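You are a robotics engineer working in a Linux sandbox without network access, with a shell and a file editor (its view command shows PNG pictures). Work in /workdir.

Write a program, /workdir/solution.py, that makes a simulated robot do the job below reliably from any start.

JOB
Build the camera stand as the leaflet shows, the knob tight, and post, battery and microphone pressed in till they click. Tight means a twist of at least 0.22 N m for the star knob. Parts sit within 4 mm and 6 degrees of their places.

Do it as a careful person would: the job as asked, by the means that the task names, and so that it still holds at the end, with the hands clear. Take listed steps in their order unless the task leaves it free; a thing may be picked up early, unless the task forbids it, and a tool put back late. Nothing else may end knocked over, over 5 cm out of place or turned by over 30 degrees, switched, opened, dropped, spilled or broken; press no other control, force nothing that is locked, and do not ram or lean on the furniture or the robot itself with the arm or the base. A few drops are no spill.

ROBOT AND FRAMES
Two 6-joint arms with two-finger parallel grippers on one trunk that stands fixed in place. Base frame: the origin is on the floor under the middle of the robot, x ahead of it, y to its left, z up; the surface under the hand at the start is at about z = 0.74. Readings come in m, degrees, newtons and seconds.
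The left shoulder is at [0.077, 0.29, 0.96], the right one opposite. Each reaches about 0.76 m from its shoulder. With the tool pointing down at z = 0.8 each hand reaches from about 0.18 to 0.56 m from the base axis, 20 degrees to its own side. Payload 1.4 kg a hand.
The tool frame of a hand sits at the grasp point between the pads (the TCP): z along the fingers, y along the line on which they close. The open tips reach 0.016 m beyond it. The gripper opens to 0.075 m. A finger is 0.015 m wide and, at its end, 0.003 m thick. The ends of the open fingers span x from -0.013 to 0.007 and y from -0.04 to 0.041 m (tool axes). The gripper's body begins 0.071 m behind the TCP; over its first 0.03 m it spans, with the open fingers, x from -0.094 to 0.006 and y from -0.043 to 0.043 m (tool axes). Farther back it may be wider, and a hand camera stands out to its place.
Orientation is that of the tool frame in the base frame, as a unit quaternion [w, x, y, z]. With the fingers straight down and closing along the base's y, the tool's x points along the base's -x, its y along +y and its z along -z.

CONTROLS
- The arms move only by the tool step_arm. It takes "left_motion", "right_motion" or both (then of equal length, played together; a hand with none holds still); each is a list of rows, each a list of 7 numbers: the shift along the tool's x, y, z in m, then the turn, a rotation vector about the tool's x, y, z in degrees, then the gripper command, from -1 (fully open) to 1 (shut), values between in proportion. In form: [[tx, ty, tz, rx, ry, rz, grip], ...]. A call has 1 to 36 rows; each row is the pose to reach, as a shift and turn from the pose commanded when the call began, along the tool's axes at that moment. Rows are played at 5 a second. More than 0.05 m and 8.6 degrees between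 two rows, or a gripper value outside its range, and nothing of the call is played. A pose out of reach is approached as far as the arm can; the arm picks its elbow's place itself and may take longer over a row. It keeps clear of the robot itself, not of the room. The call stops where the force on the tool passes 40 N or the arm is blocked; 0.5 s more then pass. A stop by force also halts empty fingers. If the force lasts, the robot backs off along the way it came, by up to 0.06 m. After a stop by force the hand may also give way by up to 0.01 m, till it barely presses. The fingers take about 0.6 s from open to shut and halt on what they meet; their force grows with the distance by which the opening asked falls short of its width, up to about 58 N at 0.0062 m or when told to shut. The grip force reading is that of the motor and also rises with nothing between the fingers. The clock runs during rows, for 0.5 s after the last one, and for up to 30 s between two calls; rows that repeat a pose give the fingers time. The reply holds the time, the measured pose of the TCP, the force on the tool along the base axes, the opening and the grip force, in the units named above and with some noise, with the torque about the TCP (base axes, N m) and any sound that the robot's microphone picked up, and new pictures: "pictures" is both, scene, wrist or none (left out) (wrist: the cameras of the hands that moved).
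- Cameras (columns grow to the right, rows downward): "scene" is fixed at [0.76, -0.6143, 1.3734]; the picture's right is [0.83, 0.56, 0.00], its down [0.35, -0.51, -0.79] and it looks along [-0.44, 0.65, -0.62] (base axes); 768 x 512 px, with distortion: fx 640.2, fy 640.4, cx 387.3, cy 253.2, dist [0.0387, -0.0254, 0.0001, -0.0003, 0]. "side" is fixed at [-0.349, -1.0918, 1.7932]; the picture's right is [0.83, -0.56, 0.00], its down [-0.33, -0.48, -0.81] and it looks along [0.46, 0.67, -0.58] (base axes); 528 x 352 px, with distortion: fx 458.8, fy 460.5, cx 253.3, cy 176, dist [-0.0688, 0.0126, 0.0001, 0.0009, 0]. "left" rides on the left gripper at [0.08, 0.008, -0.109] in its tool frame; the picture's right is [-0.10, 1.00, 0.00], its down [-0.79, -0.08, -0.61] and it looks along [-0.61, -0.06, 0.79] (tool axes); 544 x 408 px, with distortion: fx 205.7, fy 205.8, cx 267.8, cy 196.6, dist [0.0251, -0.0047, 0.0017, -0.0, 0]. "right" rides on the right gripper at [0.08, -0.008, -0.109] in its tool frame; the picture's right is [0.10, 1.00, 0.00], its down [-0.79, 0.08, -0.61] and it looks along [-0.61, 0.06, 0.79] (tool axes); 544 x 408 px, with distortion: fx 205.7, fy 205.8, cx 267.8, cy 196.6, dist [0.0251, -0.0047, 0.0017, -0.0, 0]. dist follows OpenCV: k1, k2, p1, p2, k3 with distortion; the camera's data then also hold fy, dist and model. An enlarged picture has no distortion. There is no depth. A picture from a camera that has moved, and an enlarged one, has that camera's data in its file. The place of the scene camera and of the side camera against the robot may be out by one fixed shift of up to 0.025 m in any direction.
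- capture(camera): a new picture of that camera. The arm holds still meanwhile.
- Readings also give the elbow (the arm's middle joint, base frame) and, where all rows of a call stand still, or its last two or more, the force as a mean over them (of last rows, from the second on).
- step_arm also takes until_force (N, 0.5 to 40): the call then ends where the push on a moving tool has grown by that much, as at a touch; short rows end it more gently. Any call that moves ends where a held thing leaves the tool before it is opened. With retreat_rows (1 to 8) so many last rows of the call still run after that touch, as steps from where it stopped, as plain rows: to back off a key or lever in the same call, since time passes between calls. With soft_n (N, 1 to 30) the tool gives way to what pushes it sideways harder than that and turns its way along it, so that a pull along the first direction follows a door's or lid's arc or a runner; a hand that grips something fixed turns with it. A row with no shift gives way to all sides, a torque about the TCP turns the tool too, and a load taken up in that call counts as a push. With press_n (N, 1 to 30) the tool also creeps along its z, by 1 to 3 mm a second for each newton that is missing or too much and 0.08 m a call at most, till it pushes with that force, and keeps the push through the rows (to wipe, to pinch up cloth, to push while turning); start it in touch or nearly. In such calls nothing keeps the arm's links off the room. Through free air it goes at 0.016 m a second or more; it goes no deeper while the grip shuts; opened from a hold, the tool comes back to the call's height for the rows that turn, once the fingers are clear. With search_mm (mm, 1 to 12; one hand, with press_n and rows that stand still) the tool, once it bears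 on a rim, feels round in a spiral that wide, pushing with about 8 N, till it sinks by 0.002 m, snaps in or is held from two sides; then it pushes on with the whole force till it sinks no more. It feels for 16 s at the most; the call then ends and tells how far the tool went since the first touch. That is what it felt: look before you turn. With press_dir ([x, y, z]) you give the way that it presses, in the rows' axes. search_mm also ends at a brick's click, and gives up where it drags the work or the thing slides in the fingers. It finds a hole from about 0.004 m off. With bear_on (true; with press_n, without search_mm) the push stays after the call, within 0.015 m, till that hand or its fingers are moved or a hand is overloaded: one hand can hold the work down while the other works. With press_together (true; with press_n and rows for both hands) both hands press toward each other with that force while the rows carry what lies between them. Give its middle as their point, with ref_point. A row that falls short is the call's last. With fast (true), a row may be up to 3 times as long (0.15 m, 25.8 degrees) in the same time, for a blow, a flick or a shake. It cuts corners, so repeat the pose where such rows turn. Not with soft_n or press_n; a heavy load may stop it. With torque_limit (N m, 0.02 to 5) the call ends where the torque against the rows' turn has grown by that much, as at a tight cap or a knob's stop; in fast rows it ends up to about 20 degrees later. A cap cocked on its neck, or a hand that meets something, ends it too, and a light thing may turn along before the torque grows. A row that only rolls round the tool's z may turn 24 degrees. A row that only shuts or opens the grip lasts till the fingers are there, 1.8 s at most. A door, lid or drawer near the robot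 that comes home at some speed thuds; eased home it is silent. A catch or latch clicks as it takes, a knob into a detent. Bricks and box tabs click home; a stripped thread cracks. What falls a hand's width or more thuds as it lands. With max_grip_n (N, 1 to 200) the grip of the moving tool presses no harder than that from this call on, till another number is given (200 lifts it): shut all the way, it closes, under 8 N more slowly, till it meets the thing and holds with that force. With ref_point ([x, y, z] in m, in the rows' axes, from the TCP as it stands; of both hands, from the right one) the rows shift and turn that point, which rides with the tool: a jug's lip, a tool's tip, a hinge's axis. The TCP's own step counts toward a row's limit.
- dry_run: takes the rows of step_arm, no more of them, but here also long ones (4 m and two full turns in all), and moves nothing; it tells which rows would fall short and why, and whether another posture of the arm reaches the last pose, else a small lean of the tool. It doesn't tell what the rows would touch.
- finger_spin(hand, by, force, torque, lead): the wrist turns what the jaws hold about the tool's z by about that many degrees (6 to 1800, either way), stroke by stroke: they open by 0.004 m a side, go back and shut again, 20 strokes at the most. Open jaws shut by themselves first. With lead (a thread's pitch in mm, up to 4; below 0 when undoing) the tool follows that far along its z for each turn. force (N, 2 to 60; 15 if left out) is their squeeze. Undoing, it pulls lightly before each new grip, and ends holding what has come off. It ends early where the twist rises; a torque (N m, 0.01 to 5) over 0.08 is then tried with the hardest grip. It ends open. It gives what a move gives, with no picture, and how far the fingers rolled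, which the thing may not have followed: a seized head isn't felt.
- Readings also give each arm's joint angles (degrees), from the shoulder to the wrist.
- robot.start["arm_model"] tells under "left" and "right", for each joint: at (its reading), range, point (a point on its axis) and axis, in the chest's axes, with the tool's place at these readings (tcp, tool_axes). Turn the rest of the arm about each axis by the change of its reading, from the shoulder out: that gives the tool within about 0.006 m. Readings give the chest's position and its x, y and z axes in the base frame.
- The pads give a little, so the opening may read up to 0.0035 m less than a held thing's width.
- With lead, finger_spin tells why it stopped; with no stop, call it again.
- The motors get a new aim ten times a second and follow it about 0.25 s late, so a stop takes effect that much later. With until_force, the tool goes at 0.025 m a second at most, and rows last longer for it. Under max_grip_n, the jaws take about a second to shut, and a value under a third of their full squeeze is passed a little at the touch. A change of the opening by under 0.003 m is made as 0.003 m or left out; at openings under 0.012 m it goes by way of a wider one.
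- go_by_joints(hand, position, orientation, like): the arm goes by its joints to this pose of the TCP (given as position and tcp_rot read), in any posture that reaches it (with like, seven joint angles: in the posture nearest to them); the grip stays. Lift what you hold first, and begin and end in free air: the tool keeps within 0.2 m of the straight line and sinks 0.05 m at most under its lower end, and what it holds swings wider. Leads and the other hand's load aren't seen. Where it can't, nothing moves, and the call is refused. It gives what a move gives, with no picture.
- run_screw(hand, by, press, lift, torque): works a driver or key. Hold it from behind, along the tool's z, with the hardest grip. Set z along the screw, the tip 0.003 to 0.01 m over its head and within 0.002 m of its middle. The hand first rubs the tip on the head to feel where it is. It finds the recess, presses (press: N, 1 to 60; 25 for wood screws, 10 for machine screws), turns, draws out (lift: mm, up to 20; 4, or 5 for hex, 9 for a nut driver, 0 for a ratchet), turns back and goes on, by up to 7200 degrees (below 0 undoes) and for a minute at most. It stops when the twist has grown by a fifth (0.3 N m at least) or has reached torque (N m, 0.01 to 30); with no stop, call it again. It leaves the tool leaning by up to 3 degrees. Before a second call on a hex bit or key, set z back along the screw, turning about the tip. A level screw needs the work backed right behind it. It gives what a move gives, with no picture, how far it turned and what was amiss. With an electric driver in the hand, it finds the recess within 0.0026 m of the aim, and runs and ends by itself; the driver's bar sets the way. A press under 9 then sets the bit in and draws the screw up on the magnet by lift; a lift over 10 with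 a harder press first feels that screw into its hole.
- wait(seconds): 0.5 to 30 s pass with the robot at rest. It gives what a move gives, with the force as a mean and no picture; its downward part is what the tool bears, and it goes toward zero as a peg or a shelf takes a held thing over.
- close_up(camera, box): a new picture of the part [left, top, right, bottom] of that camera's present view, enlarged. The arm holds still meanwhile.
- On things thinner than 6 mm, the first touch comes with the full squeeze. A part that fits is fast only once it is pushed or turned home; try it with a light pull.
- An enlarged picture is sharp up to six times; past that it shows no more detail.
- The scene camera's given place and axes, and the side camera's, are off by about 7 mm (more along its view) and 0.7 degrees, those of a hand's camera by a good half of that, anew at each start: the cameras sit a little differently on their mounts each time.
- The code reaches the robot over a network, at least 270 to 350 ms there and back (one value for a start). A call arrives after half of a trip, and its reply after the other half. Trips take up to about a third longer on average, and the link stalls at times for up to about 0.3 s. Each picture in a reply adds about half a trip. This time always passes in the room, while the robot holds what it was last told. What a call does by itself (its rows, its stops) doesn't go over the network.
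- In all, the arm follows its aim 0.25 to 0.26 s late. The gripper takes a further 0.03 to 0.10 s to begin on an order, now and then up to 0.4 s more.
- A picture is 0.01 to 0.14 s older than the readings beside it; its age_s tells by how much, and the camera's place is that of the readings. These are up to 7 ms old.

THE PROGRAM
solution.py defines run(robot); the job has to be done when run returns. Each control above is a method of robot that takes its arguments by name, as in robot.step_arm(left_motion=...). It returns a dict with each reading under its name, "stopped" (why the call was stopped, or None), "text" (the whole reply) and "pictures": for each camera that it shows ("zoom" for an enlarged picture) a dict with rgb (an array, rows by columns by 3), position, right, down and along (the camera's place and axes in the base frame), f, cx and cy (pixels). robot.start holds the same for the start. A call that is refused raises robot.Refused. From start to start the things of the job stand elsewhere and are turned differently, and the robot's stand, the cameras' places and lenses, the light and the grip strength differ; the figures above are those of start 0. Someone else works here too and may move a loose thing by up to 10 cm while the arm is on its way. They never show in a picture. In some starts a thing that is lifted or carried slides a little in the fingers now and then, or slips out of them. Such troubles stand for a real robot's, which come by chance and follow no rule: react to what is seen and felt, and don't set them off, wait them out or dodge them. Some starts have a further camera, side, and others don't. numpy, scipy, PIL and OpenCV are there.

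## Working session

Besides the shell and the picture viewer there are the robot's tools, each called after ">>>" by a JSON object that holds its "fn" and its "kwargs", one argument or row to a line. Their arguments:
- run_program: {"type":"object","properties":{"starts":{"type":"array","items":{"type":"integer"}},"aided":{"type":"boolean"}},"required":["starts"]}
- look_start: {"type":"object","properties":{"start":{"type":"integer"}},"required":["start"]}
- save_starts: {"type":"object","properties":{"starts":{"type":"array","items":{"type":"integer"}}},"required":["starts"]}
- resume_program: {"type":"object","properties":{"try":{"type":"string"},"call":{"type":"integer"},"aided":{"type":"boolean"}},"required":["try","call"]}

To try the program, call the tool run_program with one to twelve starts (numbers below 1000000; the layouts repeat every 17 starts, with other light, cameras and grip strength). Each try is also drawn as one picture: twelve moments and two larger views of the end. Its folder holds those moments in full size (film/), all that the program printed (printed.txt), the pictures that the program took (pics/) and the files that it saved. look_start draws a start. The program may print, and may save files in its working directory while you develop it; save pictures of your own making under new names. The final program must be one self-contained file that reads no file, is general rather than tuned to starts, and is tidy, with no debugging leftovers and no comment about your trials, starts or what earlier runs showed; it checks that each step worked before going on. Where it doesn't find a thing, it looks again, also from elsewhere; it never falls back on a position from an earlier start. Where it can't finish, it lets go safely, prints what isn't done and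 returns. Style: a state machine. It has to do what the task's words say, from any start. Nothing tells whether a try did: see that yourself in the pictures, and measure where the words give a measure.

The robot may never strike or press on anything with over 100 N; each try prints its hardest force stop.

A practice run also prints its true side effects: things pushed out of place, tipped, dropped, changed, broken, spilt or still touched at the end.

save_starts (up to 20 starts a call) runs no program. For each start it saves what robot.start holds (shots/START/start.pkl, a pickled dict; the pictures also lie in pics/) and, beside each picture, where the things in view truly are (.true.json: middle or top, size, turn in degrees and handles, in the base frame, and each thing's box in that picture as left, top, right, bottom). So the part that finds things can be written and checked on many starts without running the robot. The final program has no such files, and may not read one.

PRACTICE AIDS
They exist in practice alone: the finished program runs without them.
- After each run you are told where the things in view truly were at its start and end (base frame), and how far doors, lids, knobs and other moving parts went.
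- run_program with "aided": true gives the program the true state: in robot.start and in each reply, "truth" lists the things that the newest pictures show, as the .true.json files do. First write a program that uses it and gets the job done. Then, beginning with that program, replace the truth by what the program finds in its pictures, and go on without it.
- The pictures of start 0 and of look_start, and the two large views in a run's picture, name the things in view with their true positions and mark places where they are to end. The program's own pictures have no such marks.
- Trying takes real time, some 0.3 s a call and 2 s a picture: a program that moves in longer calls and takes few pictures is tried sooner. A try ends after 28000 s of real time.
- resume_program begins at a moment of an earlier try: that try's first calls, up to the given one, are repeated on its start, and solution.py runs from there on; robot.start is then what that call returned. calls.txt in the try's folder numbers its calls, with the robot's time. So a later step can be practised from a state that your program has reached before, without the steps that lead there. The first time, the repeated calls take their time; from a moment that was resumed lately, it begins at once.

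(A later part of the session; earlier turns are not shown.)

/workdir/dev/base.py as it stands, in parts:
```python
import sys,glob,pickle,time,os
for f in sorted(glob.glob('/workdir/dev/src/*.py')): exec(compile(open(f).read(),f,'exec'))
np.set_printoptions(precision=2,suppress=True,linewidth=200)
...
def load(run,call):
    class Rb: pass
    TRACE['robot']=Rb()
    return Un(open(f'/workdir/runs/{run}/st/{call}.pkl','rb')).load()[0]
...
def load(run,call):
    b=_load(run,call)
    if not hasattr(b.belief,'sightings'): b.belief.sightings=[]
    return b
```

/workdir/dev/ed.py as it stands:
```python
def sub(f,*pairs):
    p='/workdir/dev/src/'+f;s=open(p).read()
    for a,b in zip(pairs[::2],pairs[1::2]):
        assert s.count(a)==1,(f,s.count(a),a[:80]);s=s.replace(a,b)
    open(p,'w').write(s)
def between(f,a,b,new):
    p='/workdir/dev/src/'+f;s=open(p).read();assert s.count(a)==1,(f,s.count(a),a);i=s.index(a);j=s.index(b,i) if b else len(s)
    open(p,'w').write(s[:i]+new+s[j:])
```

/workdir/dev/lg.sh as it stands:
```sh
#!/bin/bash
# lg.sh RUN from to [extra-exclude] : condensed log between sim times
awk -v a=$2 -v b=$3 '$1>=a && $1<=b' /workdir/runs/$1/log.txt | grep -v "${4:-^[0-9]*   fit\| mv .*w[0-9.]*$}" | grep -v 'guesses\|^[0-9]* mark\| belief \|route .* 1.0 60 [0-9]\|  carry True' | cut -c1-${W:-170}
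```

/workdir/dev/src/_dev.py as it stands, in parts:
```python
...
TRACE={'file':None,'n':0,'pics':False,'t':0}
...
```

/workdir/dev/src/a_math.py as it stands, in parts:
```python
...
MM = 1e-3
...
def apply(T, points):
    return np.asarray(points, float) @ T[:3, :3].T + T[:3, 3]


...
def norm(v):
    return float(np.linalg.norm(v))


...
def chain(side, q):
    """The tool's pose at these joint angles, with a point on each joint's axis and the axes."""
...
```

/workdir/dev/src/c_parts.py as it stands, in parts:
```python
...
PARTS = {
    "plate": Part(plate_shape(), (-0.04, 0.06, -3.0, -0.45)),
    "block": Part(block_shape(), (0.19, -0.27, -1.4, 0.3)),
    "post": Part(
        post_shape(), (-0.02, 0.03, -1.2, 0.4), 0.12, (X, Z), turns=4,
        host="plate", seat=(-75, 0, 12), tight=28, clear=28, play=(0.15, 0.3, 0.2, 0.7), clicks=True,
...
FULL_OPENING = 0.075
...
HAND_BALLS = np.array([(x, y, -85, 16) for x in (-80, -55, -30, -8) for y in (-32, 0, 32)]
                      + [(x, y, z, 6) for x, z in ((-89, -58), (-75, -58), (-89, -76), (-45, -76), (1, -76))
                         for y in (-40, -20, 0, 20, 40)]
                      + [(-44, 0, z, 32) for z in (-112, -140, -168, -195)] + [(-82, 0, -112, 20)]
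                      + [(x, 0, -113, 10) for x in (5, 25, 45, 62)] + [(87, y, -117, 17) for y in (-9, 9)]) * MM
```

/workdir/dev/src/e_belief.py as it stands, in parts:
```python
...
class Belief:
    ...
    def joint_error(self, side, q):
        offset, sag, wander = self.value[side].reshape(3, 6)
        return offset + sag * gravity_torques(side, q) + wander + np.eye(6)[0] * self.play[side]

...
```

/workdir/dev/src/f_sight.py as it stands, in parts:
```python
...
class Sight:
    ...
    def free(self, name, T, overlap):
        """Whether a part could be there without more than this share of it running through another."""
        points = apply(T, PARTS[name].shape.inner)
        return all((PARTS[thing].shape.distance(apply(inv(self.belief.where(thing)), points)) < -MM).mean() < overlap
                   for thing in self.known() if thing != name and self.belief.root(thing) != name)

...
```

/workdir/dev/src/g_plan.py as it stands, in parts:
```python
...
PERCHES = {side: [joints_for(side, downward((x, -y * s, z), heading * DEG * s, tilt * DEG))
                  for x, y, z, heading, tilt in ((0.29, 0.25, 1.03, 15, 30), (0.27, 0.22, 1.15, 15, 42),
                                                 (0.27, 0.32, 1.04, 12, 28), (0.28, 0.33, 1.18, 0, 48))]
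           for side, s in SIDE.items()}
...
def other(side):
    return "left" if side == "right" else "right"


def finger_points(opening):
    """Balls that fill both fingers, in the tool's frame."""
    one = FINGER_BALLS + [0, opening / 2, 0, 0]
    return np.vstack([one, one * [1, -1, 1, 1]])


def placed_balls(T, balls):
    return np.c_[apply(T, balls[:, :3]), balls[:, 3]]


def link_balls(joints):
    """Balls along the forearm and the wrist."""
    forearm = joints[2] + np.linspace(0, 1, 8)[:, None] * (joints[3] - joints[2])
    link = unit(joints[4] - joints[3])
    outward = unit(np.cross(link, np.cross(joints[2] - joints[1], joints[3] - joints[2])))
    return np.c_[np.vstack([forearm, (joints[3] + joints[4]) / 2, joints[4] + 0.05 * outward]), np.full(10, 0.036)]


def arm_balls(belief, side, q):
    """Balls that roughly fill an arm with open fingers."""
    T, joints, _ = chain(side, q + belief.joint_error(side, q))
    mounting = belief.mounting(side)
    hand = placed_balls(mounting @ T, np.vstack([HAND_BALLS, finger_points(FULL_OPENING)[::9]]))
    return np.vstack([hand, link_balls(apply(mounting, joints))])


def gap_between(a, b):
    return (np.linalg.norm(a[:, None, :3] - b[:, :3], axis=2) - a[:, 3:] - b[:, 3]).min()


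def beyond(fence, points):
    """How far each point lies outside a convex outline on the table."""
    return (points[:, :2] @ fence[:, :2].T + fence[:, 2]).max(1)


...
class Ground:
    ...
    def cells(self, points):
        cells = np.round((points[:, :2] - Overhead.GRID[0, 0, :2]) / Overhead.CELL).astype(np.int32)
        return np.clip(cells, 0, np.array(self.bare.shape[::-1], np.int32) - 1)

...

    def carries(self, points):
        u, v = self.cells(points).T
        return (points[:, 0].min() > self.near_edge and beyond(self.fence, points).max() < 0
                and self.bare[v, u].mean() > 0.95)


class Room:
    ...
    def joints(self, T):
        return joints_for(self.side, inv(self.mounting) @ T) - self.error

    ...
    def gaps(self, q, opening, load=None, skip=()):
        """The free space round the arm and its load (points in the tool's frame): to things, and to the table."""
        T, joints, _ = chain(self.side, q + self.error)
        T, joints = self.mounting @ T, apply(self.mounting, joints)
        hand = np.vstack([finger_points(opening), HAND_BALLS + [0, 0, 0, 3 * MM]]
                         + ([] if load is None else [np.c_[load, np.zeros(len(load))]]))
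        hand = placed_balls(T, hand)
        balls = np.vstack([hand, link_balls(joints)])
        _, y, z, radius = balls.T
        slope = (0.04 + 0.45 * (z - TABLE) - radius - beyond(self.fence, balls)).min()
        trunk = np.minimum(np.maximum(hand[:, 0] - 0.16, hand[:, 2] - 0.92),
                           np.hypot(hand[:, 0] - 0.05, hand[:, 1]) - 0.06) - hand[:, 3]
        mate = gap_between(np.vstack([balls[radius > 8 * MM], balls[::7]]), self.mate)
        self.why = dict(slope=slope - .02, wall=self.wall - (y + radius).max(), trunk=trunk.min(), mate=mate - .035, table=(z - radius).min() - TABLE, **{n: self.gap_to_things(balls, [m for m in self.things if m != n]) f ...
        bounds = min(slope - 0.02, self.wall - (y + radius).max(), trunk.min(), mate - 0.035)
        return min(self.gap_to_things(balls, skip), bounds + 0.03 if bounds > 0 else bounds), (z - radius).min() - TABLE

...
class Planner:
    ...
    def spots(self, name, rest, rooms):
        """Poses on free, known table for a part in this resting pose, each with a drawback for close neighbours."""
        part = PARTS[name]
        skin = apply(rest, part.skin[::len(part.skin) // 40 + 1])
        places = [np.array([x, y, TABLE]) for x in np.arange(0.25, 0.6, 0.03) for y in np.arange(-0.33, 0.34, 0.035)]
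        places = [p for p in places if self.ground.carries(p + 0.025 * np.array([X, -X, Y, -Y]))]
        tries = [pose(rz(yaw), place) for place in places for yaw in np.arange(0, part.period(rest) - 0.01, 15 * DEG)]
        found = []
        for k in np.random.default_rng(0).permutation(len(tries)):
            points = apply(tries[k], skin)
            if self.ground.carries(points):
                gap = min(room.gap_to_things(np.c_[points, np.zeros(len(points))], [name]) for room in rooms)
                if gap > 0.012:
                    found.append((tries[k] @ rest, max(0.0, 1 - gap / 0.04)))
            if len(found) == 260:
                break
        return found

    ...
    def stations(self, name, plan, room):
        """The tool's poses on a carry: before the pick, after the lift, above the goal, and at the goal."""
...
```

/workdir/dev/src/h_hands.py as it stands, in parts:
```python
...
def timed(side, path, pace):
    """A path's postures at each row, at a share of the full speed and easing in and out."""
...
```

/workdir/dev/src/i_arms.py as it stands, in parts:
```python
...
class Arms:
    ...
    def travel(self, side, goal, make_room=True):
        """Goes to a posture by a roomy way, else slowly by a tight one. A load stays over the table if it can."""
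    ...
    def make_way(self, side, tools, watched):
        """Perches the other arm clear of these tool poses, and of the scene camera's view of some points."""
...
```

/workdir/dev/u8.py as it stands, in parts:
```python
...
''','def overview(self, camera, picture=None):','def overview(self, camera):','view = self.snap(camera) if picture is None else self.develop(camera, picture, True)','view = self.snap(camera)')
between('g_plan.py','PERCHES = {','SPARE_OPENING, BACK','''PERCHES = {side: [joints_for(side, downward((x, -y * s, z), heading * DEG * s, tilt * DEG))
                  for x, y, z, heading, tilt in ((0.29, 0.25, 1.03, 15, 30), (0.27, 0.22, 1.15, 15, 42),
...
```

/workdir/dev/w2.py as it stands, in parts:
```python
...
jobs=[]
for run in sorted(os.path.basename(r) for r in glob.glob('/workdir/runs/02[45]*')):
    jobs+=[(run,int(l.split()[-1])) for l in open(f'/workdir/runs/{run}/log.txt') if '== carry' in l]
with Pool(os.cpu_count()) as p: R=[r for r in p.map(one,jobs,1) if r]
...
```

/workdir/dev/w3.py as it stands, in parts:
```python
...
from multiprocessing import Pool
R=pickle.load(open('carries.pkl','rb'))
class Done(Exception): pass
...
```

```bash
cd /workdir; W=170 dev/lg.sh 025_start65 265 410 'xxx' | grep -v ' mv .*w[0-9.]*$' | head -110
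```

```text
271 == approach arm call 133
276   fit 84 right plate OK  s0.75 n398 seen0.52 sur0.7 tint0.96 c0.00 [-0.1 -0.8 -0.7] [-0.1  0.1  0.1] 
276   fit 84 right block OK  s0.68 n115 seen0.37 sur0.7 tint0.89 c0.00 [-0.   0.  -0.7] [-0.1  0.1  0. ] 
276   fit 85 right arm OK  s0.71 n412 seen0.68 sur0.9 tint1.00 c0.00 [-0.3 -0.   0.6] [0.  0.1 0. ] 
276   fit 86 scene arm OK  s0.74 n615 seen1.00 sur0.8 tint0.99 c0.00 [ 0.   0.2 -0.3] [-0. -0.  0.] 
282   fit 87 right arm BAD s0.06 n390 seen0.66 sur1.4 tint0.24 c0.00 [ 1.9  1.5 -0.3] [ 0.3 -0.2  0.1] 
282   fit 88 scene arm BAD s0.08 n604 seen0.98 sur0.5 tint0.32 c0.00 [ 0.   0.2 -0.1] [-0.  0.  0.] 
282   fit 89 side arm BAD s0.15 n614 seen0.99 sur1.5 tint0.37 c0.00 [-6.8 -4.4  7.4] [ 0.1  0.2 -0.3] 
282 !! MISHAP the arm is not where it was
282 == recover arm call 142
288 == next_step arm call 144
288   fit 90 scene plate OK  s0.76 n546 seen0.75 sur0.8 tint0.82 c0.00 [-0.2  0.2 -0. ] [-0. -0.  0.] 
288   fit 90 scene block OK  s0.58 n297 seen1.00 sur0.4 tint1.00 c0.00 [0.  0.  0.1] [-0.  0. -0.] 
288 == search arm call 145
288   fit 91 scene plate OK  s0.76 n546 seen0.75 sur0.6 tint0.82 c0.00 [-0.1  0.1 -0. ] [-0. -0. -0.] 
288   fit 91 scene block OK  s0.58 n297 seen1.00 sur0.3 tint1.00 c0.00 [0.  0.  0.1] [-0.  0. -0.] 
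288   fit 91 scene arm OK  s0.66 n617 seen1.00 sur0.5 tint1.00 c0.00 [-2.1 -1.5 -0. ] [-0.  -0.  -1.4] judge
288   fit 92 scene arm OK  s0.73 n617 seen1.00 sur0.5 tint1.00 c0.00 [ 0.2  0.  -0.2] [-0.1 -0.  -0.1] judge
288   fit 93 right arm BAD s0.42 n232 seen0.36 sur1.9 tint0.90 c0.00 [ 2.3 -1.3  0.7] [-0.1 -0.2  0.1] 
288   fit 94 left arm OK  s0.79 n233 seen0.38 sur0.6 tint0.98 c0.00 [2.2 0.1 0.4] [-0.  -0.3  0.1] 
288 verdicts arm 0.73 [None, True] up [0. 0. 1.]
288 == next_step arm call 149
288   fit 95 scene plate OK  s0.77 n546 seen0.75 sur0.5 tint0.82 c0.00 [-0.1  0.1  0. ] [-0. -0. -0.] 
288   fit 95 scene block OK  s0.59 n297 seen1.00 sur0.3 tint1.00 c0.00 [0. 0. 0.] [-0.  0. -0.] 
288 == look_ahead arm call 150
288 == choose arm call 150
288 plan arm 0 False ('right', 0.98, 0.03, [0.0, 0.0, 23.0], 'skew', 0, 'tilt', 8, None)
288 == approach arm call 150
299   fit 96 right plate OK  s0.72 n468 seen0.57 sur0.9 tint0.96 c0.00 [ 0.2 -0.9 -0.4] [-0.2  0.   0.1] 
299   fit 96 right block OK  s0.74 n57 seen0.18 sur0.4 tint1.00 c0.00 [-0.   0.  -0.2] [-0. -0.  0.] 
299   fit 97 right arm OK  s0.74 n381 seen0.65 sur1.0 tint1.00 c0.00 [-0.4  0.3  0.4] [ 0.   0.1 -0. ] 
299   fit 98 scene arm OK  s0.73 n617 seen1.00 sur0.6 tint1.00 c0.00 [-0.1  0.2 -0.3] [-0. -0. -0.] 
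303   fit 99 right arm OK  s0.74 n417 seen0.67 sur0.8 tint1.00 c0.00 [-0.1 -0.2  0.3] [0.  0.  0.1] 
309   fit 100 right arm OK  s0.75 n407 seen0.65 sur0.8 tint1.00 c0.00 [-0.6 -0.4  0. ] [-0.   0.1  0. ] 
309 pick miss [-1.27 -0.81 -0.17] [-0.03 -0.36  0.13]
309 == grasp arm call 159
311 grasped 0.0294 0.03
313 == carry arm call 161
313   fit 101 right arm OK  s0.79 n377 seen0.60 sur0.3 tint0.99 c0.00 [-0.1  0.2 -1. ] [ 1.  -0.3 -0.1] 
313   fit 102 scene arm OK  s0.69 n554 seen0.90 sur1.7 tint1.00 c0.00 [-0.1  0.2 -0.1] [-0.8  0.  -0.1] 
313 plan arm 0 False ('right', 0.53, 0.03, [-1.0, 0.0, 23.0], 'skew', 0, 'tilt', 7, None)
324     mv r 36 [ 257.1 -242.2  976.1] lead [-0.02  0.11 -0.21  0.1  -0.82  0.61] F [-0.5 -0.3 -0.4] w35.6 the right upper arm leant on something, up to 14 N
329   fit 103 right plate OK  s0.65 n172 seen0.26 sur0.9 tint0.43 c0.00 [0.5 1.8 0.6] [ 0.3 -0.1  0. ] 
329 == align arm call 166
329   fit 104 right arm BAD s0.15 n407 seen0.65 sur1.1 tint0.47 c0.00 [-0.2 -0.   0. ] [0.  0.1 0.1] 
329   fit 104 right spacer BAD s0.06 n31 seen0.15 sur0.5 tint0.00 c0.00 [-0.3 -0.   0.2] [ 0.  -0.1  0. ] 
329   fit 105 left arm BAD s0.17 n525 seen0.94 sur2.3 tint0.25 c0.00 [ 0.5 -0.4  2.4] [ 0.6 -0.  -0.2] 
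329   fit 105 left post BAD s0.14 n87 seen0.23 sur1.0 tint0.03 c0.00 [0.6 0.7 0.2] [-0.   0.2  0.1] 
329   fit 105 left spacer BAD s0.24 n97 seen0.49 sur2.0 tint0.00 c0.00 [ 1.   1.3 -1.7] [-0.   0.2  0.2] 
329   fit 106 side arm BAD s0.13 n196 seen0.33 sur1.5 tint0.03 c0.00 [ -1.3 -17.3  13.2] [ 0.   0.6 -0.2] 
329   fit 106 side post BAD s0.38 n182 seen0.47 sur1.3 tint0.90 c0.00 [ -2.9 -14.4   6.1] [ 0.   0.  -0.2] 
329   fit 106 side spacer OK  s0.57 n163 seen0.81 sur0.8 tint0.98 c0.00 [-0.4 -7.   4.3] [-0.   0.1 -0.3] 
329   fit 107 right arm BAD s0.15 n407 seen0.65 sur0.7 tint0.47 c0.00 [-0.1 -0.   0.1] [ 0. -0.  0.] 
329   fit 108 left arm BAD s0.16 n527 seen0.95 sur2.8 tint0.26 c0.00 [ 0.9 -0.5  2.1] [ 0.8  0.  -0.2] 
329   fit 109 side arm BAD s0.14 n204 seen0.34 sur1.5 tint0.05 c0.00 [ 5.7  3.8 -1.8] [-0.1  0.2 -0.4] 
329 !! MISHAP the arm is not seen in the hand
329 == recover arm call 172
340 == carry arm call 174
340   fit 110 right arm BAD s0.14 n407 seen0.65 sur1.2 tint0.47 c0.00 [-0.2 -0.   0.1] [0.  0.1 0.1] 
340   fit 111 left arm BAD s0.17 n530 seen0.95 sur1.3 tint0.26 c0.00 [0.4 0.1 1.1] [ 0.2 -0.5 -0. ] 
340   fit 112 side arm BAD s0.14 n203 seen0.34 sur2.3 tint0.03 c0.00 [ -1.6 -13.5  12.4] [ 0.7  0.5 -0.8] 
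340   fit 113 right arm BAD s0.13 n407 seen0.65 sur1.2 tint0.48 c0.00 [-0.1  0.   0.1] [0.  0.2 0.1] 
340   fit 114 left arm BAD s0.17 n530 seen0.95 sur1.6 tint0.26 c0.00 [0.5 0.2 1.2] [ 0.2 -0.6 -0.2] 
340   fit 115 side arm BAD s0.13 n195 seen0.32 sur2.5 tint0.03 c0.00 [ 1.6 -7.3  8. ] [ 0.7  0.8 -1.1] 
340 plan arm 0 True ('right', 3.69, 0.03, [-1.0, 0.0, 23.0], 'skew', 0, 'tilt', 7, [0.52, -0.14])
351   fit 116 right plate OK  s0.53 n304 seen0.40 sur1.6 tint1.00 c0.00 [ 0.8 -0.7 -2.2] [-0.2 -0.  -0.2] 
351 == set_down arm call 182
351   shifted arm arm
351   fit 117 right arm OK  s0.82 n340 seen0.59 sur4.4 tint1.00 c0.00 [  0.3   9.3 -18. ] [-15.2  -0.3  -0.4] 
351   fit 118 left arm OK  s0.72 n583 seen0.95 sur0.8 tint1.00 c0.00 [ 0.6 -0.3  0.7] [ 0.2 -0.1 -0.2] 
366   fit 119 right arm OK  s0.79 n365 seen0.62 sur0.3 tint1.00 c0.00 [-0.1  0.3  0.1] [-0.   0.2 -0.3] 
366   fit 120 left arm OK  s0.72 n538 seen0.90 sur1.7 tint1.00 c0.00 [-0.3 -1.9 -0.3] [ 0.1  0.1 -0.2] 
366 == next_step arm call 190
366   fit 121 scene plate OK  s0.74 n501 seen0.69 sur0.3 tint0.82 c0.00 [-0.   0.1  0. ] [-0. -0. -0.] 
366 == look_ahead arm call 191
366 == choose arm call 191
366 plan arm 0 False ('right', 0.55, 0.03, [-2.0, 0.0, 23.0], 'skew', 0, 'tilt', 8, None)
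366 == approach arm call 191
378   fit 122 right plate OK  s0.70 n537 seen0.65 sur1.3 tint0.96 c0.00 [ 0.  -0.9 -1.8] [-0.2 -0.  -0. ] 
378   fit 122 right block OK  s0.85 n30 seen0.10 sur0.9 tint1.00 c0.00 [ 0.8 -0.4  0.8] [ 0.  -0.1 -0.1] 
378   fit 123 right arm OK  s0.75 n598 seen1.00 sur0.7 tint0.99 c0.00 [ 0.4 -0.  -0. ] [-0.1 -0.1 -0.1] 
378   fit 124 scene arm OK  s0.80 n314 seen0.50 sur2.3 tint1.00 c0.00 [ 0.8 -1.2  0.2] [-0.1 -0.1 -0.1] 
383   fit 125 right arm OK  s0.75 n579 seen0.98 sur0.5 tint0.99 c0.00 [-0.1  0.1 -0.1] [-0.   0.  -0.1] 
388   fit 126 right arm OK  s0.79 n400 seen0.70 sur1.4 tint1.00 c0.00 [-0.7 -0.7 -0.8] [-0.1  0.1 -0.1] 
388 pick miss [-0.15 -0.43 -1.63] [ 0.23  0.07 -0.06]
388 == grasp arm call 201
390 grasped 0.0294 0.03
392 == carry arm call 203
392   fit 127 right arm OK  s0.81 n283 seen0.50 sur0.5 tint1.00 c0.00 [-0.4 -0.2  0.7] [-0.2  0.2  0.4] 
392   fit 128 scene arm OK  s0.77 n128 seen0.20 sur1.8 tint0.99 c0.00 [-0.9 -1.  -1.1] [-0.2  0.4  0.1] 
392 plan arm 0 False ('right', 0.14, 0.03, [-2.0, 0.0, 24.0], 'skew', 0, 'tilt', 7, None)
398   fit 129 right plate OK  s0.79 n396 seen0.51 sur0.6 tint0.97 c0.00 [0.7 0.6 0.1] [ 0.1 -0.1 -0.1] 
398   fit 129 right block OK  s0.61 n217 seen0.75 sur1.0 tint1.00 c0.00 [ 0.4 -0.3 -0.8] [-0.   0.1 -0.1] 
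398 == align arm call 207
398   fit 130 right arm OK  s0.77 n284 seen0.50 sur0.7 tint0.91 c0.00 [ 0.1 -0.3  0.2] [-0.1 -0.  -0.1] 
398   fit 130 right post OK  s0.73 n30 seen0.09 sur1.8 tint1.00 c0.00 [-0.2  0.   1.1] [-0.2 -0.1  0. ] 
398   fit 130 right spacer OK  s0.55 n83 seen0.40 sur1.3 tint0.99 c0.00 [-0.2 -0.3  0.3] [ 0.2 -0.1  0.2] 
398   fit 131 scene arm OK  s0.72 n165 seen0.28 sur0.4 tint0.99 c0.00 [-0.  -0.2  0.3] [-0.1 -0.1  0. ] 
398   fit 131 scene post OK  s0.66 n76 seen0.19 sur0.6 tint0.98 c0.00 [ 0.1 -0.  -0. ] [0. 0. 0.] 
398   fit 131 scene spacer OK  s0.64 n99 seen0.47 sur1.1 tint0.97 c0.00 [ 0.1 -0.1 -0.1] [ 0.1 -0.  -0.1] 
398 misplaced [-2.45 -0.95 38.54] [ 0.03  0.13 -0.21] sigma [0.42 0.1  0.34] [True, True] [True, True]
405   fit 132 right arm OK  s0.78 n204 seen0.37 sur0.7 tint0.82 c0.00 [-0.1 -0.   0.1] [ 0.  -0.   0.1] 
405   shifted spacer plate
405   fit 132 right spacer OK  s0.75 n57 seen0.28 sur0.6 tint0.99 c0.00 [0.2 2.4 0.2] [-0.1 -0.   0.2] 
405   fit 133 scene arm OK  s0.77 n157 seen0.28 sur2.8 tint0.99 c0.00 [-0.6  0.3  0.5] [ 0.  -0.1  0.1] 
405   fit 133 scene post OK  s0.58 n59 seen0.18 sur1.0 tint0.99 c0.00 [ 0.1 -0.1  0.1] [0. 0. 0.] 
405   fit 133 scene spacer OK  s0.74 n69 seen0.39 sur3.0 tint0.99 c0.00 [0.1 0.6 0.2] [0.1 0.  0.2] 
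405 misplaced [-3.47  0.69 34.92] [ 0.24  0.44 -0.44] sigma [0.36 0.08 0.27] [True, True] [True, True]
410   fit 134 right arm OK  s0.79 n222 seen0.39 sur0.5 tint0.86 c0.00 [ 0. -0.  0.] [ 0.  0. -0.] 
410   fit 134 right spacer OK  s0.78 n65 seen0.32 sur1.0 tint1.00 c0.00 [-0.3  0.1 -0. ] [-0.1  0.  -0. ] 
```

```bash
cd /workdir; grep -H 'leant\|struck\|rammed\|bump' runs/*/log.txt | cut -c1-230; echo; cat runs/02[345]*/log.txt | grep ' mv ' | sed 's/.* w[0-9.]* //' | grep -v ' mv ' | sed 's/[0-9.]\+/N/g' | sort | uniq -c | sort -rn | head -20; grep -n 'def chain' -A22 dev/src/a_math.py; grep -n 'HAND_BALLS =' -B3 -A14 dev/src/*.py | head -60
```

```text
runs/004_start10/log.txt: left 2.4 p [ 231.7  372.  1021.9] err [ 11.7 -48.    1.9] [-4.06  0.42 -7.91] F [-0.3, -0.4, -0.9] [0.01, -0.03, -0.02] w 0.0749 0.1 stopped in row 7 (left hand): the arm was blocked (forearm on something
runs/004_start10/log.txt: left 56.0 p [ 235.6  372.7 1021.9] err [ 15.6 -47.3   1.9] [-4.04  1.03 -9.41] F [-1.0, -4.4, -2.4] [-0.01, 0.03, 0.04] w 0.0749 0.0 None ['the left forearm leant on something, up to 7 N', 'stops so far: 
runs/004_start10/log.txt:cal right right 59.2 p [ 189.7 -116.5  922.1] err [-0.12 -5.77 -1.49] [-0.47  0.32 -0.46] F [0.0, -2.9, -0.4] [0.02, 0.02, -0.03] w 0.0749 0.0 None ['the left forearm leant on something, up to 9 N', 'stops
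runs/004_start10/log.txt:cal right right 62.2 p [ 312.7 -201.   957.9] err [ 0.76 -2.17 -2.24] [-0.42  0.09  0.1 ] F [-1.6, -0.3, -1.4] [-0.04, 0.0, 0.0] w 0.0749 0.0 None ['the left forearm leant on something, up to 9 N', 'stops 
runs/004_start10/log.txt:cal right right 64.3 p [ 353.4 -248.8  955. ] err [-2.32 -0.29 -1.3 ] [0.35 0.04 0.08] F [-3.3, -1.0, -1.3] [0.02, -0.05, -0.05] w 0.0749 0.1 None ['the left forearm leant on something, up to 9 N', 'stops 
runs/004_start10/log.txt:cal right right 67.6 p [ 285.1 -227.9  878.8] err [-0.04 -0.99 -1.16] [-0.03  0.25 -0.31] F [1.2, -0.5, -0.1] [-0.04, 0.01, -0.05] w 0.0749 0.0 None ['the left forearm leant on something, up to 8 N', 'stop
runs/004_start10/log.txt:cal right right 70.2 p [ 336.7 -161.1  998. ] err [ 1.38 -0.79 -0.62] [ 0.26 -0.28 -0.02] F [-2.4, -1.6, -1.5] [0.04, 0.0, 0.05] w 0.0749 0.0 None ['the left forearm leant on something, up to 8 N', 'stops 
runs/004_start10/log.txt:cal right right 73.0 p [ 242.4 -125.8  899.4] err [1.59 0.68 1.12] [ 0.13  0.45 -0.02] F [1.3, 1.0, 0.6] [-0.03, 0.04, 0.06] w 0.0749 0.0 None ['the left forearm leant on something, up to 9 N', 'stops so f
runs/004_start10/log.txt:cal right right 75.7 p [ 258.4 -181.2  930.7] err [-1.63  1.56 -1.85] [-0.01  0.2  -0.4 ] F [-0.7, 1.0, -1.5] [0.0, -0.04, -0.07] w 0.0749 0.0 None ['the left forearm leant on something, up to 9 N', 'stops
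runs/004_start10/log.txt:cal right right 78.0 p [ 421.3 -238.8  967.8] err [-2.65  4.16  0.46] [ 0.28 -0.02 -0.02] F [-3.2, 0.2, -0.6] [0.06, -0.02, 0.0] w 0.0749 0.0 None ['the left forearm leant on something, up to 9 N', 'stops 
runs/004_start10/log.txt:cal right right 80.5 p [ 294.4 -133.   888.4] err [2.04 1.2  2.88] [ 0.52 -0.07  0.15] F [-1.1, -0.5, -1.0] [0.04, -0.03, -0.01] w 0.0749 0.1 None ['the left forearm leant on something, up to 9 N', 'stops 
runs/004_start10/log.txt:cal right right 84.3 p [ 250.  -216.2 1008. ] err [ 1.73  0.71 -1.46] [0.16 0.11 0.57] F [-0.8, 0.2, -1.7] [0.01, -0.01, 0.07] w 0.0749 0.1 None ['the left forearm leant on something, up to 9 N', 'stops so
runs/004_start10/log.txt:cal right right 87.2 p [ 414.6 -105.7  886.7] err [-0.13 -1.17 -2.24] [ 0.1  -0.07 -0.25] F [-4.7, -2.0, -2.1] [0.05, -0.04, -0.03] w 0.0749 0.2 None ['the left forearm leant on something, up to 9 N', 'sto
runs/004_start10/log.txt:cal right right 91.3 p [324.  -76.2 942.5] err [-1.35 -0.14 -1.56] [-0.16  0.33 -0.07] F [-3.1, -2.8, -2.7] [-0.04, -0.07, 0.03] w 0.0749 0.1 None ['the left forearm leant on something, up to 9 N', 'stops 
runs/004_start10/log.txt:cal right right 95.4 p [ 254.6 -188.5 1006.3] err [2.58 0.35 0.09] [-0.17 -0.06 -0.1 ] F [1.8, 1.9, 1.4] [0.0, 0.01, -0.05] w 0.0749 0.1 None ['the left forearm leant on something, up to 9 N', 'stops so fa
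runs/004_start10/log.txt:cal right right 98.4 p [ 339.7 -186.4  917.5] err [-1.8   1.54  2.78] [ 0.53 -0.02  0.5 ] F [0.5, 1.1, 1.6] [-0.03, 0.05, 0.04] w 0.0749 0.0 None ['the left forearm leant on something, up to 8 N', 'stops s
runs/004_start10/log.txt: right 101.3 p [ 219.5 -419.  1018.6] err [-0.5  1.  -1.4] [ 0.01  0.32 -0.26] F [-1.2, 2.5, -2.2] [-0.03, -0.03, -0.08] w 0.0749 0.0 None ['the left forearm leant on something, up to 9 N', 'stops so far: 
runs/004_start10/log.txt:fing left -1 left 103.9 p [ 322.7   55.  1016.5] err [-37.3 -25.   26.5] [-3.59 -1.54 -4.37] F [-5.2, 2.7, -3.5] [-0.01, -0.1, 0.03] w 0.0749 0.1 None ['left hand out of reach, approached as far as the arm
runs/004_start10/log.txt: left 114.2 p [ 220.5  372.3 1017.3] err [  0.5 -47.7  -2.7] [-3.35  0.07 -8.4 ] F [-0.4, -0.8, 0.7] [-0.01, -0.05, -0.04] w 0.0749 0.0 stopped in row 9 (left hand): the force on the tool passed its limit 
runs/004_start8/log.txt: left 2.3 p [ 233.5  365.5 1015.5] err [ 13.5 -54.5  -4.5] [-4.37  1.21 -8.99] F [1.8, -1.6, 0.4] [-0.03, -0.05, -0.02] w 0.075 0.1 stopped in row 7 (left hand): the arm was blocked (forearm on something ou
runs/004_start8/log.txt: right 4.5 p [ 250.5  -50.5 1047.7] err [ 0.5 -0.5 -2.3] [-0.26  0.26 -0.81] F [0.9, 0.2, -0.7] [0.04, -0.02, 0.0] w 0.075 0.0 None ['the left forearm leant on something, up to 5 N', 'hardest press of base,
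runs/004_start8/log.txt: right 11.9 p [ 217.  -417.8 1018.6] err [-3.   2.2 -1.4] [-0.19  0.24  0.17] F [-0.4, 1.9, -1.4] [0.01, 0.02, -0.07] w 0.075 0.1 None ['the left forearm leant on something, up to 6 N', 'hardest press of ba
runs/004_start8/log.txt:cal left left 14.7 p [ 248.1  -65.1 1007.2] err [-47.15 -55.5   22.43] [-3.82  1.08 -6.79] F [-2.6, 4.4, -2.9] [-0.06, 0.0, 0.05] w 0.075 0.0 None ['the left forearm leant on something, up to 5 N', 'hardest
runs/004_start8/log.txt: left 100.9 p [ 223.7  364.6 1009.6] err [  3.7 -55.4 -10.4] [-4.14  0.54 -9.08] F [1.3, -5.7, -1.6] [-0.04, -0.06, 0.01] w 0.075 0.0 stopped in row 9 (left hand): the arm was blocked (forearm on something 
runs/004_start8/log.txt:fing right -1 right 104.3 p [356.4 -79.4 992.4] err [-3.6  0.6  2.4] [ 0.2  -0.55  0.19] F [-2.7, -1.7, -2.2] [0.0, -0.06, 0.01] w 0.075 0.0 None ['the left forearm leant on something, up to 11 N', 'hardest
runs/004_start8/log.txt:fing right 0 right 107.3 p [356.3 -78.9 992.6] err [-3.7  1.1  2.6] [ 0.43 -0.52  0.19] F [-2.8, -0.9, -0.5] [0.04, -0.04, -0.01] w 0.038 0.1 None ['the left forearm leant on something, up to 9 N', 'hardest
runs/004_start8/log.txt:fing right 1 right 109.9 p [358.2 -77.1 992.8] err [-1.8  2.9  2.8] [ 0.59 -0.84  0.42] F [-0.4, 0.3, -0.5] [0.02, -0.02, -0.03] w 0.0 38.7 None ['the left forearm leant on something, up to 9 N', 'hardest p
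runs/004_start8/log.txt: right 113.5 p [ 217.7 -417.8 1019. ] err [-2.3  2.2 -1. ] [0.1  0.21 0.57] F [-0.5, 1.0, -1.7] [0.03, 0.01, -0.03] w 0.0746 0.0 None ['the left forearm leant on something, up to 11 N', 'hardest press of ba
runs/025_start65/log.txt:324     mv r 36 [ 257.1 -242.2  976.1] lead [-0.02  0.11 -0.21  0.1  -0.82  0.61] F [-0.5 -0.3 -0.4] w35.6 the right upper arm leant on something, up to 14 N

     73 heard: snap
     24 stopped in row N (right hand): the torque grew by the amount asked; the commanded pose is now the measured one
      7 left hand out of reach, approached as far as the arm can: row N (row N: the arm would meet the other arm; short by N m and N degrees)
      6 heard: thud
      5 left hand out of reach, approached as far as the arm can: row N (row N: the arm can't take that pose from this posture; short by N m and N degrees)
      4 stopped in row N (left hand): the torque grew by the amount asked; the commanded pose is now the measured one
      2 stopped in row N (right hand): the held thing left the tool; the commanded pose is now the measured one
      2 stopped in row N (left hand): the held thing left the tool; the commanded pose is now the measured one
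      2 heard: thud stopped in row N (right hand): the held thing left the tool; the commanded pose is now the measured one
      1 the right upper arm leant on something, up to N N
      1 right hand out of reach, approached as far as the arm can: row N (row N: the arm would meet the other arm; short by N m and N degrees)
      1 right hand out of reach, approached as far as the arm can: row N (row N: the arm can't take that pose from this posture; short by N m and N degrees)
128:def chain(side, q):
129-    """The tool's pose at these joint angles, with a point on each joint's axis and the axes."""
130-    s = SIDE[side]
131-    p1, R = shoulder(side), rz(s * q[0])
132-    across = R[:, 1]
133-    p2, R = p1 + R @ [0.02, 0, 0], R @ ry(q[1])
134-    p3, R = p2 + R @ [0, 0, UPPER_ARM], R @ ry(q[2])
135-    p4, R = p3 + R @ [-0.06, 0, 0.245], R @ ry(q[3])
136-    wrist, a5, R = p4 + R @ [0, 0, 0.074], s * R[:, 0], R @ rx(s * q[4])
137-    a6, R = R[:, 1], R @ ry(q[5])
138-    tool = pose(R @ np.array([[1, 0, 0], [0, 0, s], [0, -s, 0]]), wrist + R @ [0.044, 0.1663 * s, 0])
139-    return tool, np.array([p1, p2, p3, p4, wrist, wrist]), np.array([s * Z, across, across, across, a5, a6])
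140-
141-
142-def tool_pose(side, q):
143-    return chain(side, q)[0]
144-
145-
146-def jacobian(side, q):
147-    T, points, axes = chain(side, q)
148-    return np.vstack([np.cross(axes, T[:3, 3] - points).T, axes.T])
149-
150-
dev/src/c_parts.py-270-FINGERS = {sign: add_finger(Shape(), sign, 0).done() for sign in (-1, 1)}
dev/src/c_parts.py-271-HAND, LINK, WRIST, STALK = hand_shape(), rod_shape(38, 260), rod_shape(48, 74), rod_shape(16, 105)
dev/src/c_parts.py-272-FINGER_BALLS = finger_balls()
dev/src/c_parts.py:273:HAND_BALLS = np.array([(x, y, -85, 16) for x in (-80, -55, -30, -8) for y in (-32, 0, 32)]
dev/src/c_parts.py-274-                      + [(x, y, z, 6) for x, z in ((-89, -58), (-75, -58), (-89, -76), (-45, -76), (1, -76))
dev/src/c_parts.py-275-                         for y in (-40, -20, 0, 20, 40)]
dev/src/c_parts.py-276-                      + [(-44, 0, z, 32) for z in (-112, -140, -168, -195)] + [(-82, 0, -112, 20)]
dev/src/c_parts.py-277-                      + [(x, 0, -113, 10) for x in (5, 25, 45, 62)] + [(87, y, -117, 17) for y in (-9, 9)]) * MM
```

```bash
cd /workdir; grep -H 'out of reach' runs/02[45]*/log.txt | cut -c1-260; cd dev; cat > w4.py <<'E'
import sys,glob,pickle,time,os
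s=open('base.py').read().replace('/dev/src/','/dev/src_bak5/');exec(s)
from multiprocessing import Pool
R=pickle.load(open('carries.pkl','rb'))
def one(r):
    run,call,name,side,goal,seat=r
    b=load(run,call);out={}
    plan=b.planner.plan(name,b.plan,b.ahead,b.lay_down) if (run,call)==('025_start65',161) else None
    def move(s,path,pace=1.0,**k):
        if s!=side: b.belief.joints[s]=path[-1];return
        out['path']=path;out['pace']=pace
    b.hands.move=move
    if plan:
        st=b.planner.stations(name,plan,b.planner.room(side));b.arms.make_way(side,st,[st[-1][:3,3]])
    else: b.belief.joints[other(side)]=PERCHES[other(side)][2]
    b.arms.travel(side,goal)
    room=b.planner.room(side);qs=timed(side,[b.belief.joints[side]]+list(out['path']),out['pace'])
    L=apply(b.belief.value[name],PARTS[name].skin);D=[];H=[]
    for q in qs:
        T,j,_=chain(side,q);ax=j[1]+np.linspace(0,1,20)[:,None]*(j[2]-j[1])
        D.append(np.linalg.norm(apply(T,L)[:,None]-ax,axis=2).min())
        if plan: print((T[:3,3]*1e3).round(),np.degrees(q).round(),round(D[-1]*1e3),np.linalg.norm(apply(T,L)[:,None]-ax,axis=2).min(0).argmin())
    return run,call,name,min(D)
with Pool(2) as p: O=p.map(one,R,1)
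for o in sorted(O,key=lambda o:o[3])[:10]: print(o)
E
python3 w4.py
```

```text
runs/024_start32/log.txt:477     mv l 2 [486.7  51.4 951.2] lead [ 0.1   2.15  0.43  1.17  0.89 -1.26] F [-0.4 -0.   0. ] w52.0 left hand out of reach, approached as far as the arm can: row 1 (row 1: the arm can't take that pose from this posture; short by 0.0
runs/024_start32/log.txt:480 !! MISHAP out of reach
runs/024_start32/log.txt:538     mv l 2 [486.6  50.6 946.4] lead [ 0.11  1.73  0.46  1.09  1.02 -0.88] F [ 3.5 -1.2  1.3] w52.0 left hand out of reach, approached as far as the arm can: row 1 (row 1: the arm can't take that pose from this posture; short by 0.0
runs/024_start32/log.txt:541 !! MISHAP out of reach
runs/024_start32/log.txt:568     mv l 2 [486.9  52.2 944.7] lead [-0.1   1.65  0.47  0.97  0.51 -0.3 ] F [ 3.  -1.4  1. ] w51.9 left hand out of reach, approached as far as the arm can: row 1 (row 1: the arm can't take that pose from this posture; short by 0.0
runs/024_start32/log.txt:571 !! MISHAP out of reach
runs/024_start35/log.txt:979     mv l 36 [ 279.  -125.1  959.1] lead [ -5.56  10.92 -10.34   9.49  -7.58   2.1 ] F [-2.9  6.4 -2.6] w14.8 left hand out of reach, approached as far as the arm can: row 34 (row 34: the arm would meet the other arm; short by 0.016
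runs/024_start35/log.txt:982 !! MISHAP out of reach
runs/024_start42/log.txt:1053     mv l 8 [ 286.6  235.  1074.2] lead [-3.49  1.02  5.44 -3.24 -2.45 -2.56] F [ 0.6 -0.5  0.6] w53.1 left hand out of reach, approached as far as the arm can: row 5 (row 5: the arm would meet the other arm; short by 0.018 m and 2
runs/024_start42/log.txt:1056 !! MISHAP out of reach
runs/024_start42/log.txt:1066     mv l 5 [ 288.   238.4 1066.2] lead [-2.31  0.63  4.19 -2.61 -1.64 -1.87] F [-0.4 -0.2  0.3] w53.1 left hand out of reach, approached as far as the arm can: row 2 (row 2: the arm would meet the other arm; short by 0.014 m and 1
runs/024_start42/log.txt:1069 !! MISHAP out of reach
runs/024_start42/log.txt:1080     mv l 5 [ 288.1  239.4 1061.6] lead [-2.04  0.3   3.28 -2.12 -1.49 -1.55] F [ 1.  -0.9  0.7] w53.1 left hand out of reach, approached as far as the arm can: row 2 (row 2: the arm would meet the other arm; short by 0.013 m and 1
runs/024_start42/log.txt:1083 !! MISHAP out of reach
runs/024_start42/log.txt:1085     mv r 5 [426.7 170.8 875.3] lead [ 0.04  0.11 -0.56  0.3  -0.03  0.15] F [-0.2 -2.2 -0.1] w30.0 right hand out of reach, approached as far as the arm can: row 1 (row 1: the arm would meet the other arm; short by 0.003 m and 0.0
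runs/024_start42/log.txt:1098     mv l 5 [ 288.4  239.7 1061.4] lead [-2.08  0.33  3.23 -2.07 -1.55 -1.46] F [0.9 1.5 2.9] w53.1 left hand out of reach, approached as far as the arm can: row 1 (row 1: the arm would meet the other arm; short by 0.004 m and 0.0 
runs/024_start42/log.txt:1100 !! MISHAP out of reach
runs/024_start42/log.txt:1114     mv l 5 [ 288.3  239.9 1061.4] lead [-1.95  0.28  3.26 -2.13 -1.48 -1.46] F [ 0.  -0.2 -0.1] w53.1 left hand out of reach, approached as far as the arm can: row 1 (row 1: the arm would meet the other arm; short by 0.005 m and 0
runs/024_start42/log.txt:1117 !! MISHAP out of reach
runs/024_start42/log.txt:1131     mv l 5 [ 288.1  241.5 1057.8] lead [-1.58  0.51  2.37 -1.64 -1.36 -1.16] F [-0.7  0.2 -1.5] w53.1 left hand out of reach, approached as far as the arm can: row 2 (row 2: the arm would meet the other arm; short by 0.008 m and 1
runs/024_start42/log.txt:1134 !! MISHAP out of reach
runs/025_start51/log.txt:655     mv r 2 [399.9  -8.6 942.4] lead [ 0.28  1.71  0.07  1.02  0.02 -0.61] F [1.6 1.6 0.9] w51.9 right hand out of reach, approached as far as the arm can: row 1 (row 1: the arm can't take that pose from this posture; short by 0.0 m
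runs/025_start66/log.txt:395     mv l 2 [471.9  51.2 948.9] lead [-0.11  1.75  0.2   1.45  0.68 -0.68] F [ 2.8 -1.1  1. ] w52.2 left hand out of reach, approached as far as the arm can: row 1 (row 1: the arm can't take that pose from this posture; short by 0.0
runs/025_start66/log.txt:520     mv l 2 [471.9  50.7 946.2] lead [-0.09  1.74  0.46  1.18  0.8  -0.19] F [ 2.2 -0.6  1.1] w52.0 left hand out of reach, approached as far as the arm can: row 1 (row 1: the arm can't take that pose from this posture; short by 0.0
[ 231. -124.  789.] [ 53.  26. 123.  39.  94. -26.] 205 0
[ 230. -125.  806.] [ 53.  23. 122.  43.  93. -26.] 189 0
[ 227. -129.  832.] [ 53.  18. 121.  48.  93. -26.] 166 0
[ 222. -135.  857.] [ 53.  14. 121.  53.  93. -26.] 143 0
[ 224. -148.  875.] [ 51.  10. 121.  57.  94. -27.] 129 0
[ 233. -170.  887.] [ 48.   7. 122.  59.  97. -29.] 126 0
[ 240. -192.  898.] [ 44.   4. 122.  61.  99. -31.] 125 0
[ 244. -216.  910.] [ 40.   1. 123.  63. 101. -33.] 126 0
[ 246. -239.  921.] [ 37.  -3. 124.  65. 103. -35.] 126 0
[ 245. -263.  931.] [ 33.  -6. 125.  67. 105. -37.] 127 0
[ 242. -287.  942.] [ 29.  -9. 126.  69. 107. -39.] 128 0
[ 236. -310.  952.] [ 25. -12. 127.  71. 110. -42.] 132 0
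[ 227. -332.  962.] [ 21. -16. 128.  73. 112. -44.] 138 0
[ 216. -354.  972.] [ 17. -19. 130.  75. 114. -46.] 135 0
[ 202. -374.  981.] [ 13. -22. 131.  77. 117. -48.] 132 0
[ 196. -378.  984.] [ 12. -23. 131.  78. 117. -47.] 129 0
[ 195. -374.  982.] [ 12. -23. 130.  78. 116. -42.] 127 0
[ 195. -369.  981.] [ 12. -22. 129.  78. 115. -38.] 123 0
[ 195. -364.  980.] [ 12. -22. 128.  78. 114. -34.] 118 1
[ 195. -359.  979.] [ 12. -21. 128.  78. 113. -29.] 107 1
[ 195. -354.  978.] [ 12. -21. 127.  78. 112. -25.] 96 1
[ 196. -348.  977.] [ 12. -20. 126.  78. 111. -21.] 85 0
[ 196. -342.  976.] [ 12. -19. 126.  78. 110. -16.] 73 0
[ 197. -336.  975.] [ 12. -19. 125.  78. 109. -12.] 62 0
[ 198. -330.  975.] [ 12. -18. 124.  78. 108.  -8.] 50 0
[ 200. -324.  974.] [ 12. -18. 124.  78. 107.  -3.] 37 0
[ 202. -317.  973.] [ 12. -17. 123.  78. 106.   1.] 24 0
[ 203. -311.  973.] [ 12. -16. 122.  78. 105.   5.] 12 0
[ 206. -304.  972.] [ 12. -16. 121.  78. 104.  10.] 15 0
[ 208. -297.  972.] [ 12. -15. 121.  78. 104.  14.] 14 0
[ 211. -291.  972.] [ 12. -15. 120.  78. 103.  18.] 11 0
[ 214. -284.  972.] [ 12. -14. 119.  78. 102.  23.] 7 0
[ 217. -277.  972.] [ 12. -14. 119.  78. 101.  27.] 22 0
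[ 220. -271.  973.] [ 12. -13. 118.  78. 100.  31.] 39 0
[ 224. -264.  973.] [ 12. -12. 117.  78.  99.  36.] 56 0
[ 228. -257.  974.] [ 12. -12. 116.  78.  98.  40.] 73 0
[ 232. -251.  974.] [ 12. -11. 116.  78.  97.  45.] 89 0
[ 237. -245.  975.] [ 12. -11. 115.  78.  96.  49.] 105 0
[ 241. -238.  976.] [ 12. -10. 114.  78.  95.  53.] 120 0
[ 246. -232.  977.] [ 12.  -9. 114.  78.  94.  58.] 133 0
[ 251. -226.  978.] [ 12.  -9. 113.  78.  93.  62.] 147 0
[ 256. -221.  980.] [ 12.  -8. 112.  78.  92.  66.] 161 0
[ 261. -215.  981.] [ 13.  -8. 111.  78.  91.  71.] 175 0
[ 267. -210.  982.] [ 13.  -7. 111.  78.  90.  75.] 189 0
[ 272. -205.  984.] [ 13.  -6. 110.  78.  89.  79.] 198 0
[ 278. -200.  985.] [ 13.  -6. 109.  78.  88.  84.] 204 0
[ 284. -196.  987.] [ 13.  -5. 109.  78.  87.  88.] 210 0
[ 290. -191.  989.] [ 13.  -5. 108.  78.  86.  93.] 216 0
[ 296. -187.  990.] [ 13.  -4. 107.  78.  85.  97.] 222 0
[ 301. -183.  992.] [ 13.  -4. 107.  78.  84. 101.] 228 0
[ 312. -178.  991.] [ 13.  -2. 105.  77.  83. 105.] 240 0
[ 335. -167.  984.] [ 14.   4. 101.  76.  83. 106.] 264 3
[ 356. -156.  975.] [ 15.   9.  98.  74.  83. 107.] 285 4
[ 370. -149.  967.] [ 16.  12.  95.  73.  83. 108.] 298 5
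[ 377. -145.  963.] [ 16.  14.  94.  72.  83. 108.] 304 5
('025_start65', 161, 'arm', np.float64(0.007263419565324953))
('025_start65', 437, 'battery', np.float64(0.10412212774207305))
('024_start31', 361, 'battery', np.float64(0.10440496977621892))
('025_start63', 193, 'knob', np.float64(0.12033967154824471))
('025_start58', 382, 'battery', np.float64(0.12443864316455247))
('024_start41', 381, 'battery', np.float64(0.12494951756674799))
('025_start60', 173, 'arm', np.float64(0.1323522232911008))
('024_start39', 195, 'arm', np.float64(0.13742421708470162))
('024_start23', 202, 'arm', np.float64(0.14914657970954148))
('025_start59', 535, 'battery', np.float64(0.15059382702137586))
```

```bash
cd /workdir/dev; cat > /tmp/e.py <<'E'
from ed import *
sub('g_plan.py','''def arm_balls(belief, side, q):
    """Balls that roughly fill an arm with open fingers."""
    T, joints, _ = chain(side, q + belief.joint_error(side, q))
    mounting = belief.mounting(side)
    hand = placed_balls(mounting @ T, np.vstack([HAND_BALLS, finger_points(FULL_OPENING)[::9]]))
    return np.vstack([hand, link_balls(apply(mounting, joints))])
''','''def upper_arm_balls(joints):
    return np.c_[joints[1] + np.linspace(0, 1, 6)[:, None] * (joints[2] - joints[1]), np.full(6, 0.045)]


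def arm_balls(belief, side, q):
    """Balls that roughly fill an arm with open fingers."""
    T, joints, _ = chain(side, q + belief.joint_error(side, q))
    T, joints = belief.mounting(side) @ T, apply(belief.mounting(side), joints)
    hand = placed_balls(T, np.vstack([HAND_BALLS, finger_points(FULL_OPENING)[::9]]))
    return np.vstack([hand, link_balls(joints), upper_arm_balls(joints)])
''')
sub('g_plan.py','''        mate = gap_between(np.vstack([balls[radius > 8 * MM], balls[::7]]), self.mate)
''','''        arms = gap_between(np.vstack([balls[radius > 8 * MM], balls[::7]]), self.mate)
        if load is not None:
            arms = min(arms, gap_between(hand[-len(load)::3], upper_arm_balls(joints)))
''','mate=mate - .035','mate=arms - .035','trunk.min(), mate - 0.035)','trunk.min(), arms - 0.035)')
sub('g_plan.py','''    def carries(self, points):
        u, v = self.cells(points).T
        return (points[:, 0].min() > self.near_edge and beyond(self.fence, points).max() < 0
                and self.bare[v, u].mean() > 0.95)
''','''    def free(self):
        """The cells that are bare, but for specks, and well away from all that is not."""
        return cv2.erode(cv2.dilate(self.bare, np.ones((7, 7))), np.ones((13, 13)))

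    def carries(self, points, free):
        u, v = self.cells(points).T
        return points[:, 0].min() > self.near_edge and beyond(self.fence, points).max() < 0 and free[v, u].all()
''')
sub('g_plan.py','''        part = PARTS[name]
        skin = apply(rest, part.skin''','''        part, free = PARTS[name], self.ground.free()
        skin = apply(rest, part.skin''','self.ground.carries(p + 0.025 * np.array([X, -X, Y, -Y]))]','self.ground.carries(p + 0.025 * np.array([X, -X, Y, -Y]), free)]','if self.ground.carries(points):','if self.ground.carries(points, free):')
E
PYTHONPATH=. python3 /tmp/e.py; grep -n 'CELL' src/*.py | head -4; grep -n 'carries(' src/*.py; cat > w5.py <<'E'
import sys
s=open('base.py').read()
if sys.argv[1]=='old': s=s.replace('/dev/src/','/dev/src_bak5/')
exec(s)
import io,re
out={}
for run in sorted(os.path.basename(r) for r in glob.glob('/workdir/runs/02[45]*')):
    L=open(f'/workdir/runs/{run}/log.txt').read().split('\n')
    for a,c in zip(L,L[1:]):
        if '== choose' in a and ' plan ' in c and c.endswith('])'):
            call=int(a.split()[-1]);b=load(run,call);TRACE['file']=f=io.StringIO()
            b.planner.plan(b.name,None,b.ahead,b.lay_down);TRACE['file']=None
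            print(run,call,[l for l in f.getvalue().split('\n') if ' plan ' in l][-1][7:],flush=True)
E
export OMP_NUM_THREADS=1 OPENBLAS_NUM_THREADS=1; timeout 560 python3 w5.py old > o1.txt 2>&1 & timeout 560 python3 w5.py new > o2.txt 2>&1; wait; wc -l o1.txt o2.txt; paste -d'\n' o1.txt o2.txt | uniq -u | cut -c1-150
```

```text
src/d_view.py:288:    CELL, RIM = 3 * MM, 48
src/d_view.py:289:    GRID = np.stack(np.meshgrid(np.arange(0.12, 0.84, CELL), np.arange(-0.5, 0.54, CELL), [TABLE]), -1)[:, :, 0]
src/d_view.py:298:        self.level = int(np.clip(np.round(np.log2(0.8 * self.CELL * view.f / depth)), 0, 4))
src/d_view.py:340:            for image, (u, v) in zip(maps, np.round(places[:, :2] / self.CELL).astype(int) + self.RIM):
src/g_plan.py:100:    def carries(self, points, free):
src/g_plan.py:390:        places = [p for p in places if self.ground.carries(p + 0.025 * np.array([X, -X, Y, -Y]), free)]
src/g_plan.py:395:            if self.ground.carries(points, free):
0 o1.txt
0 o2.txt
0 total
```

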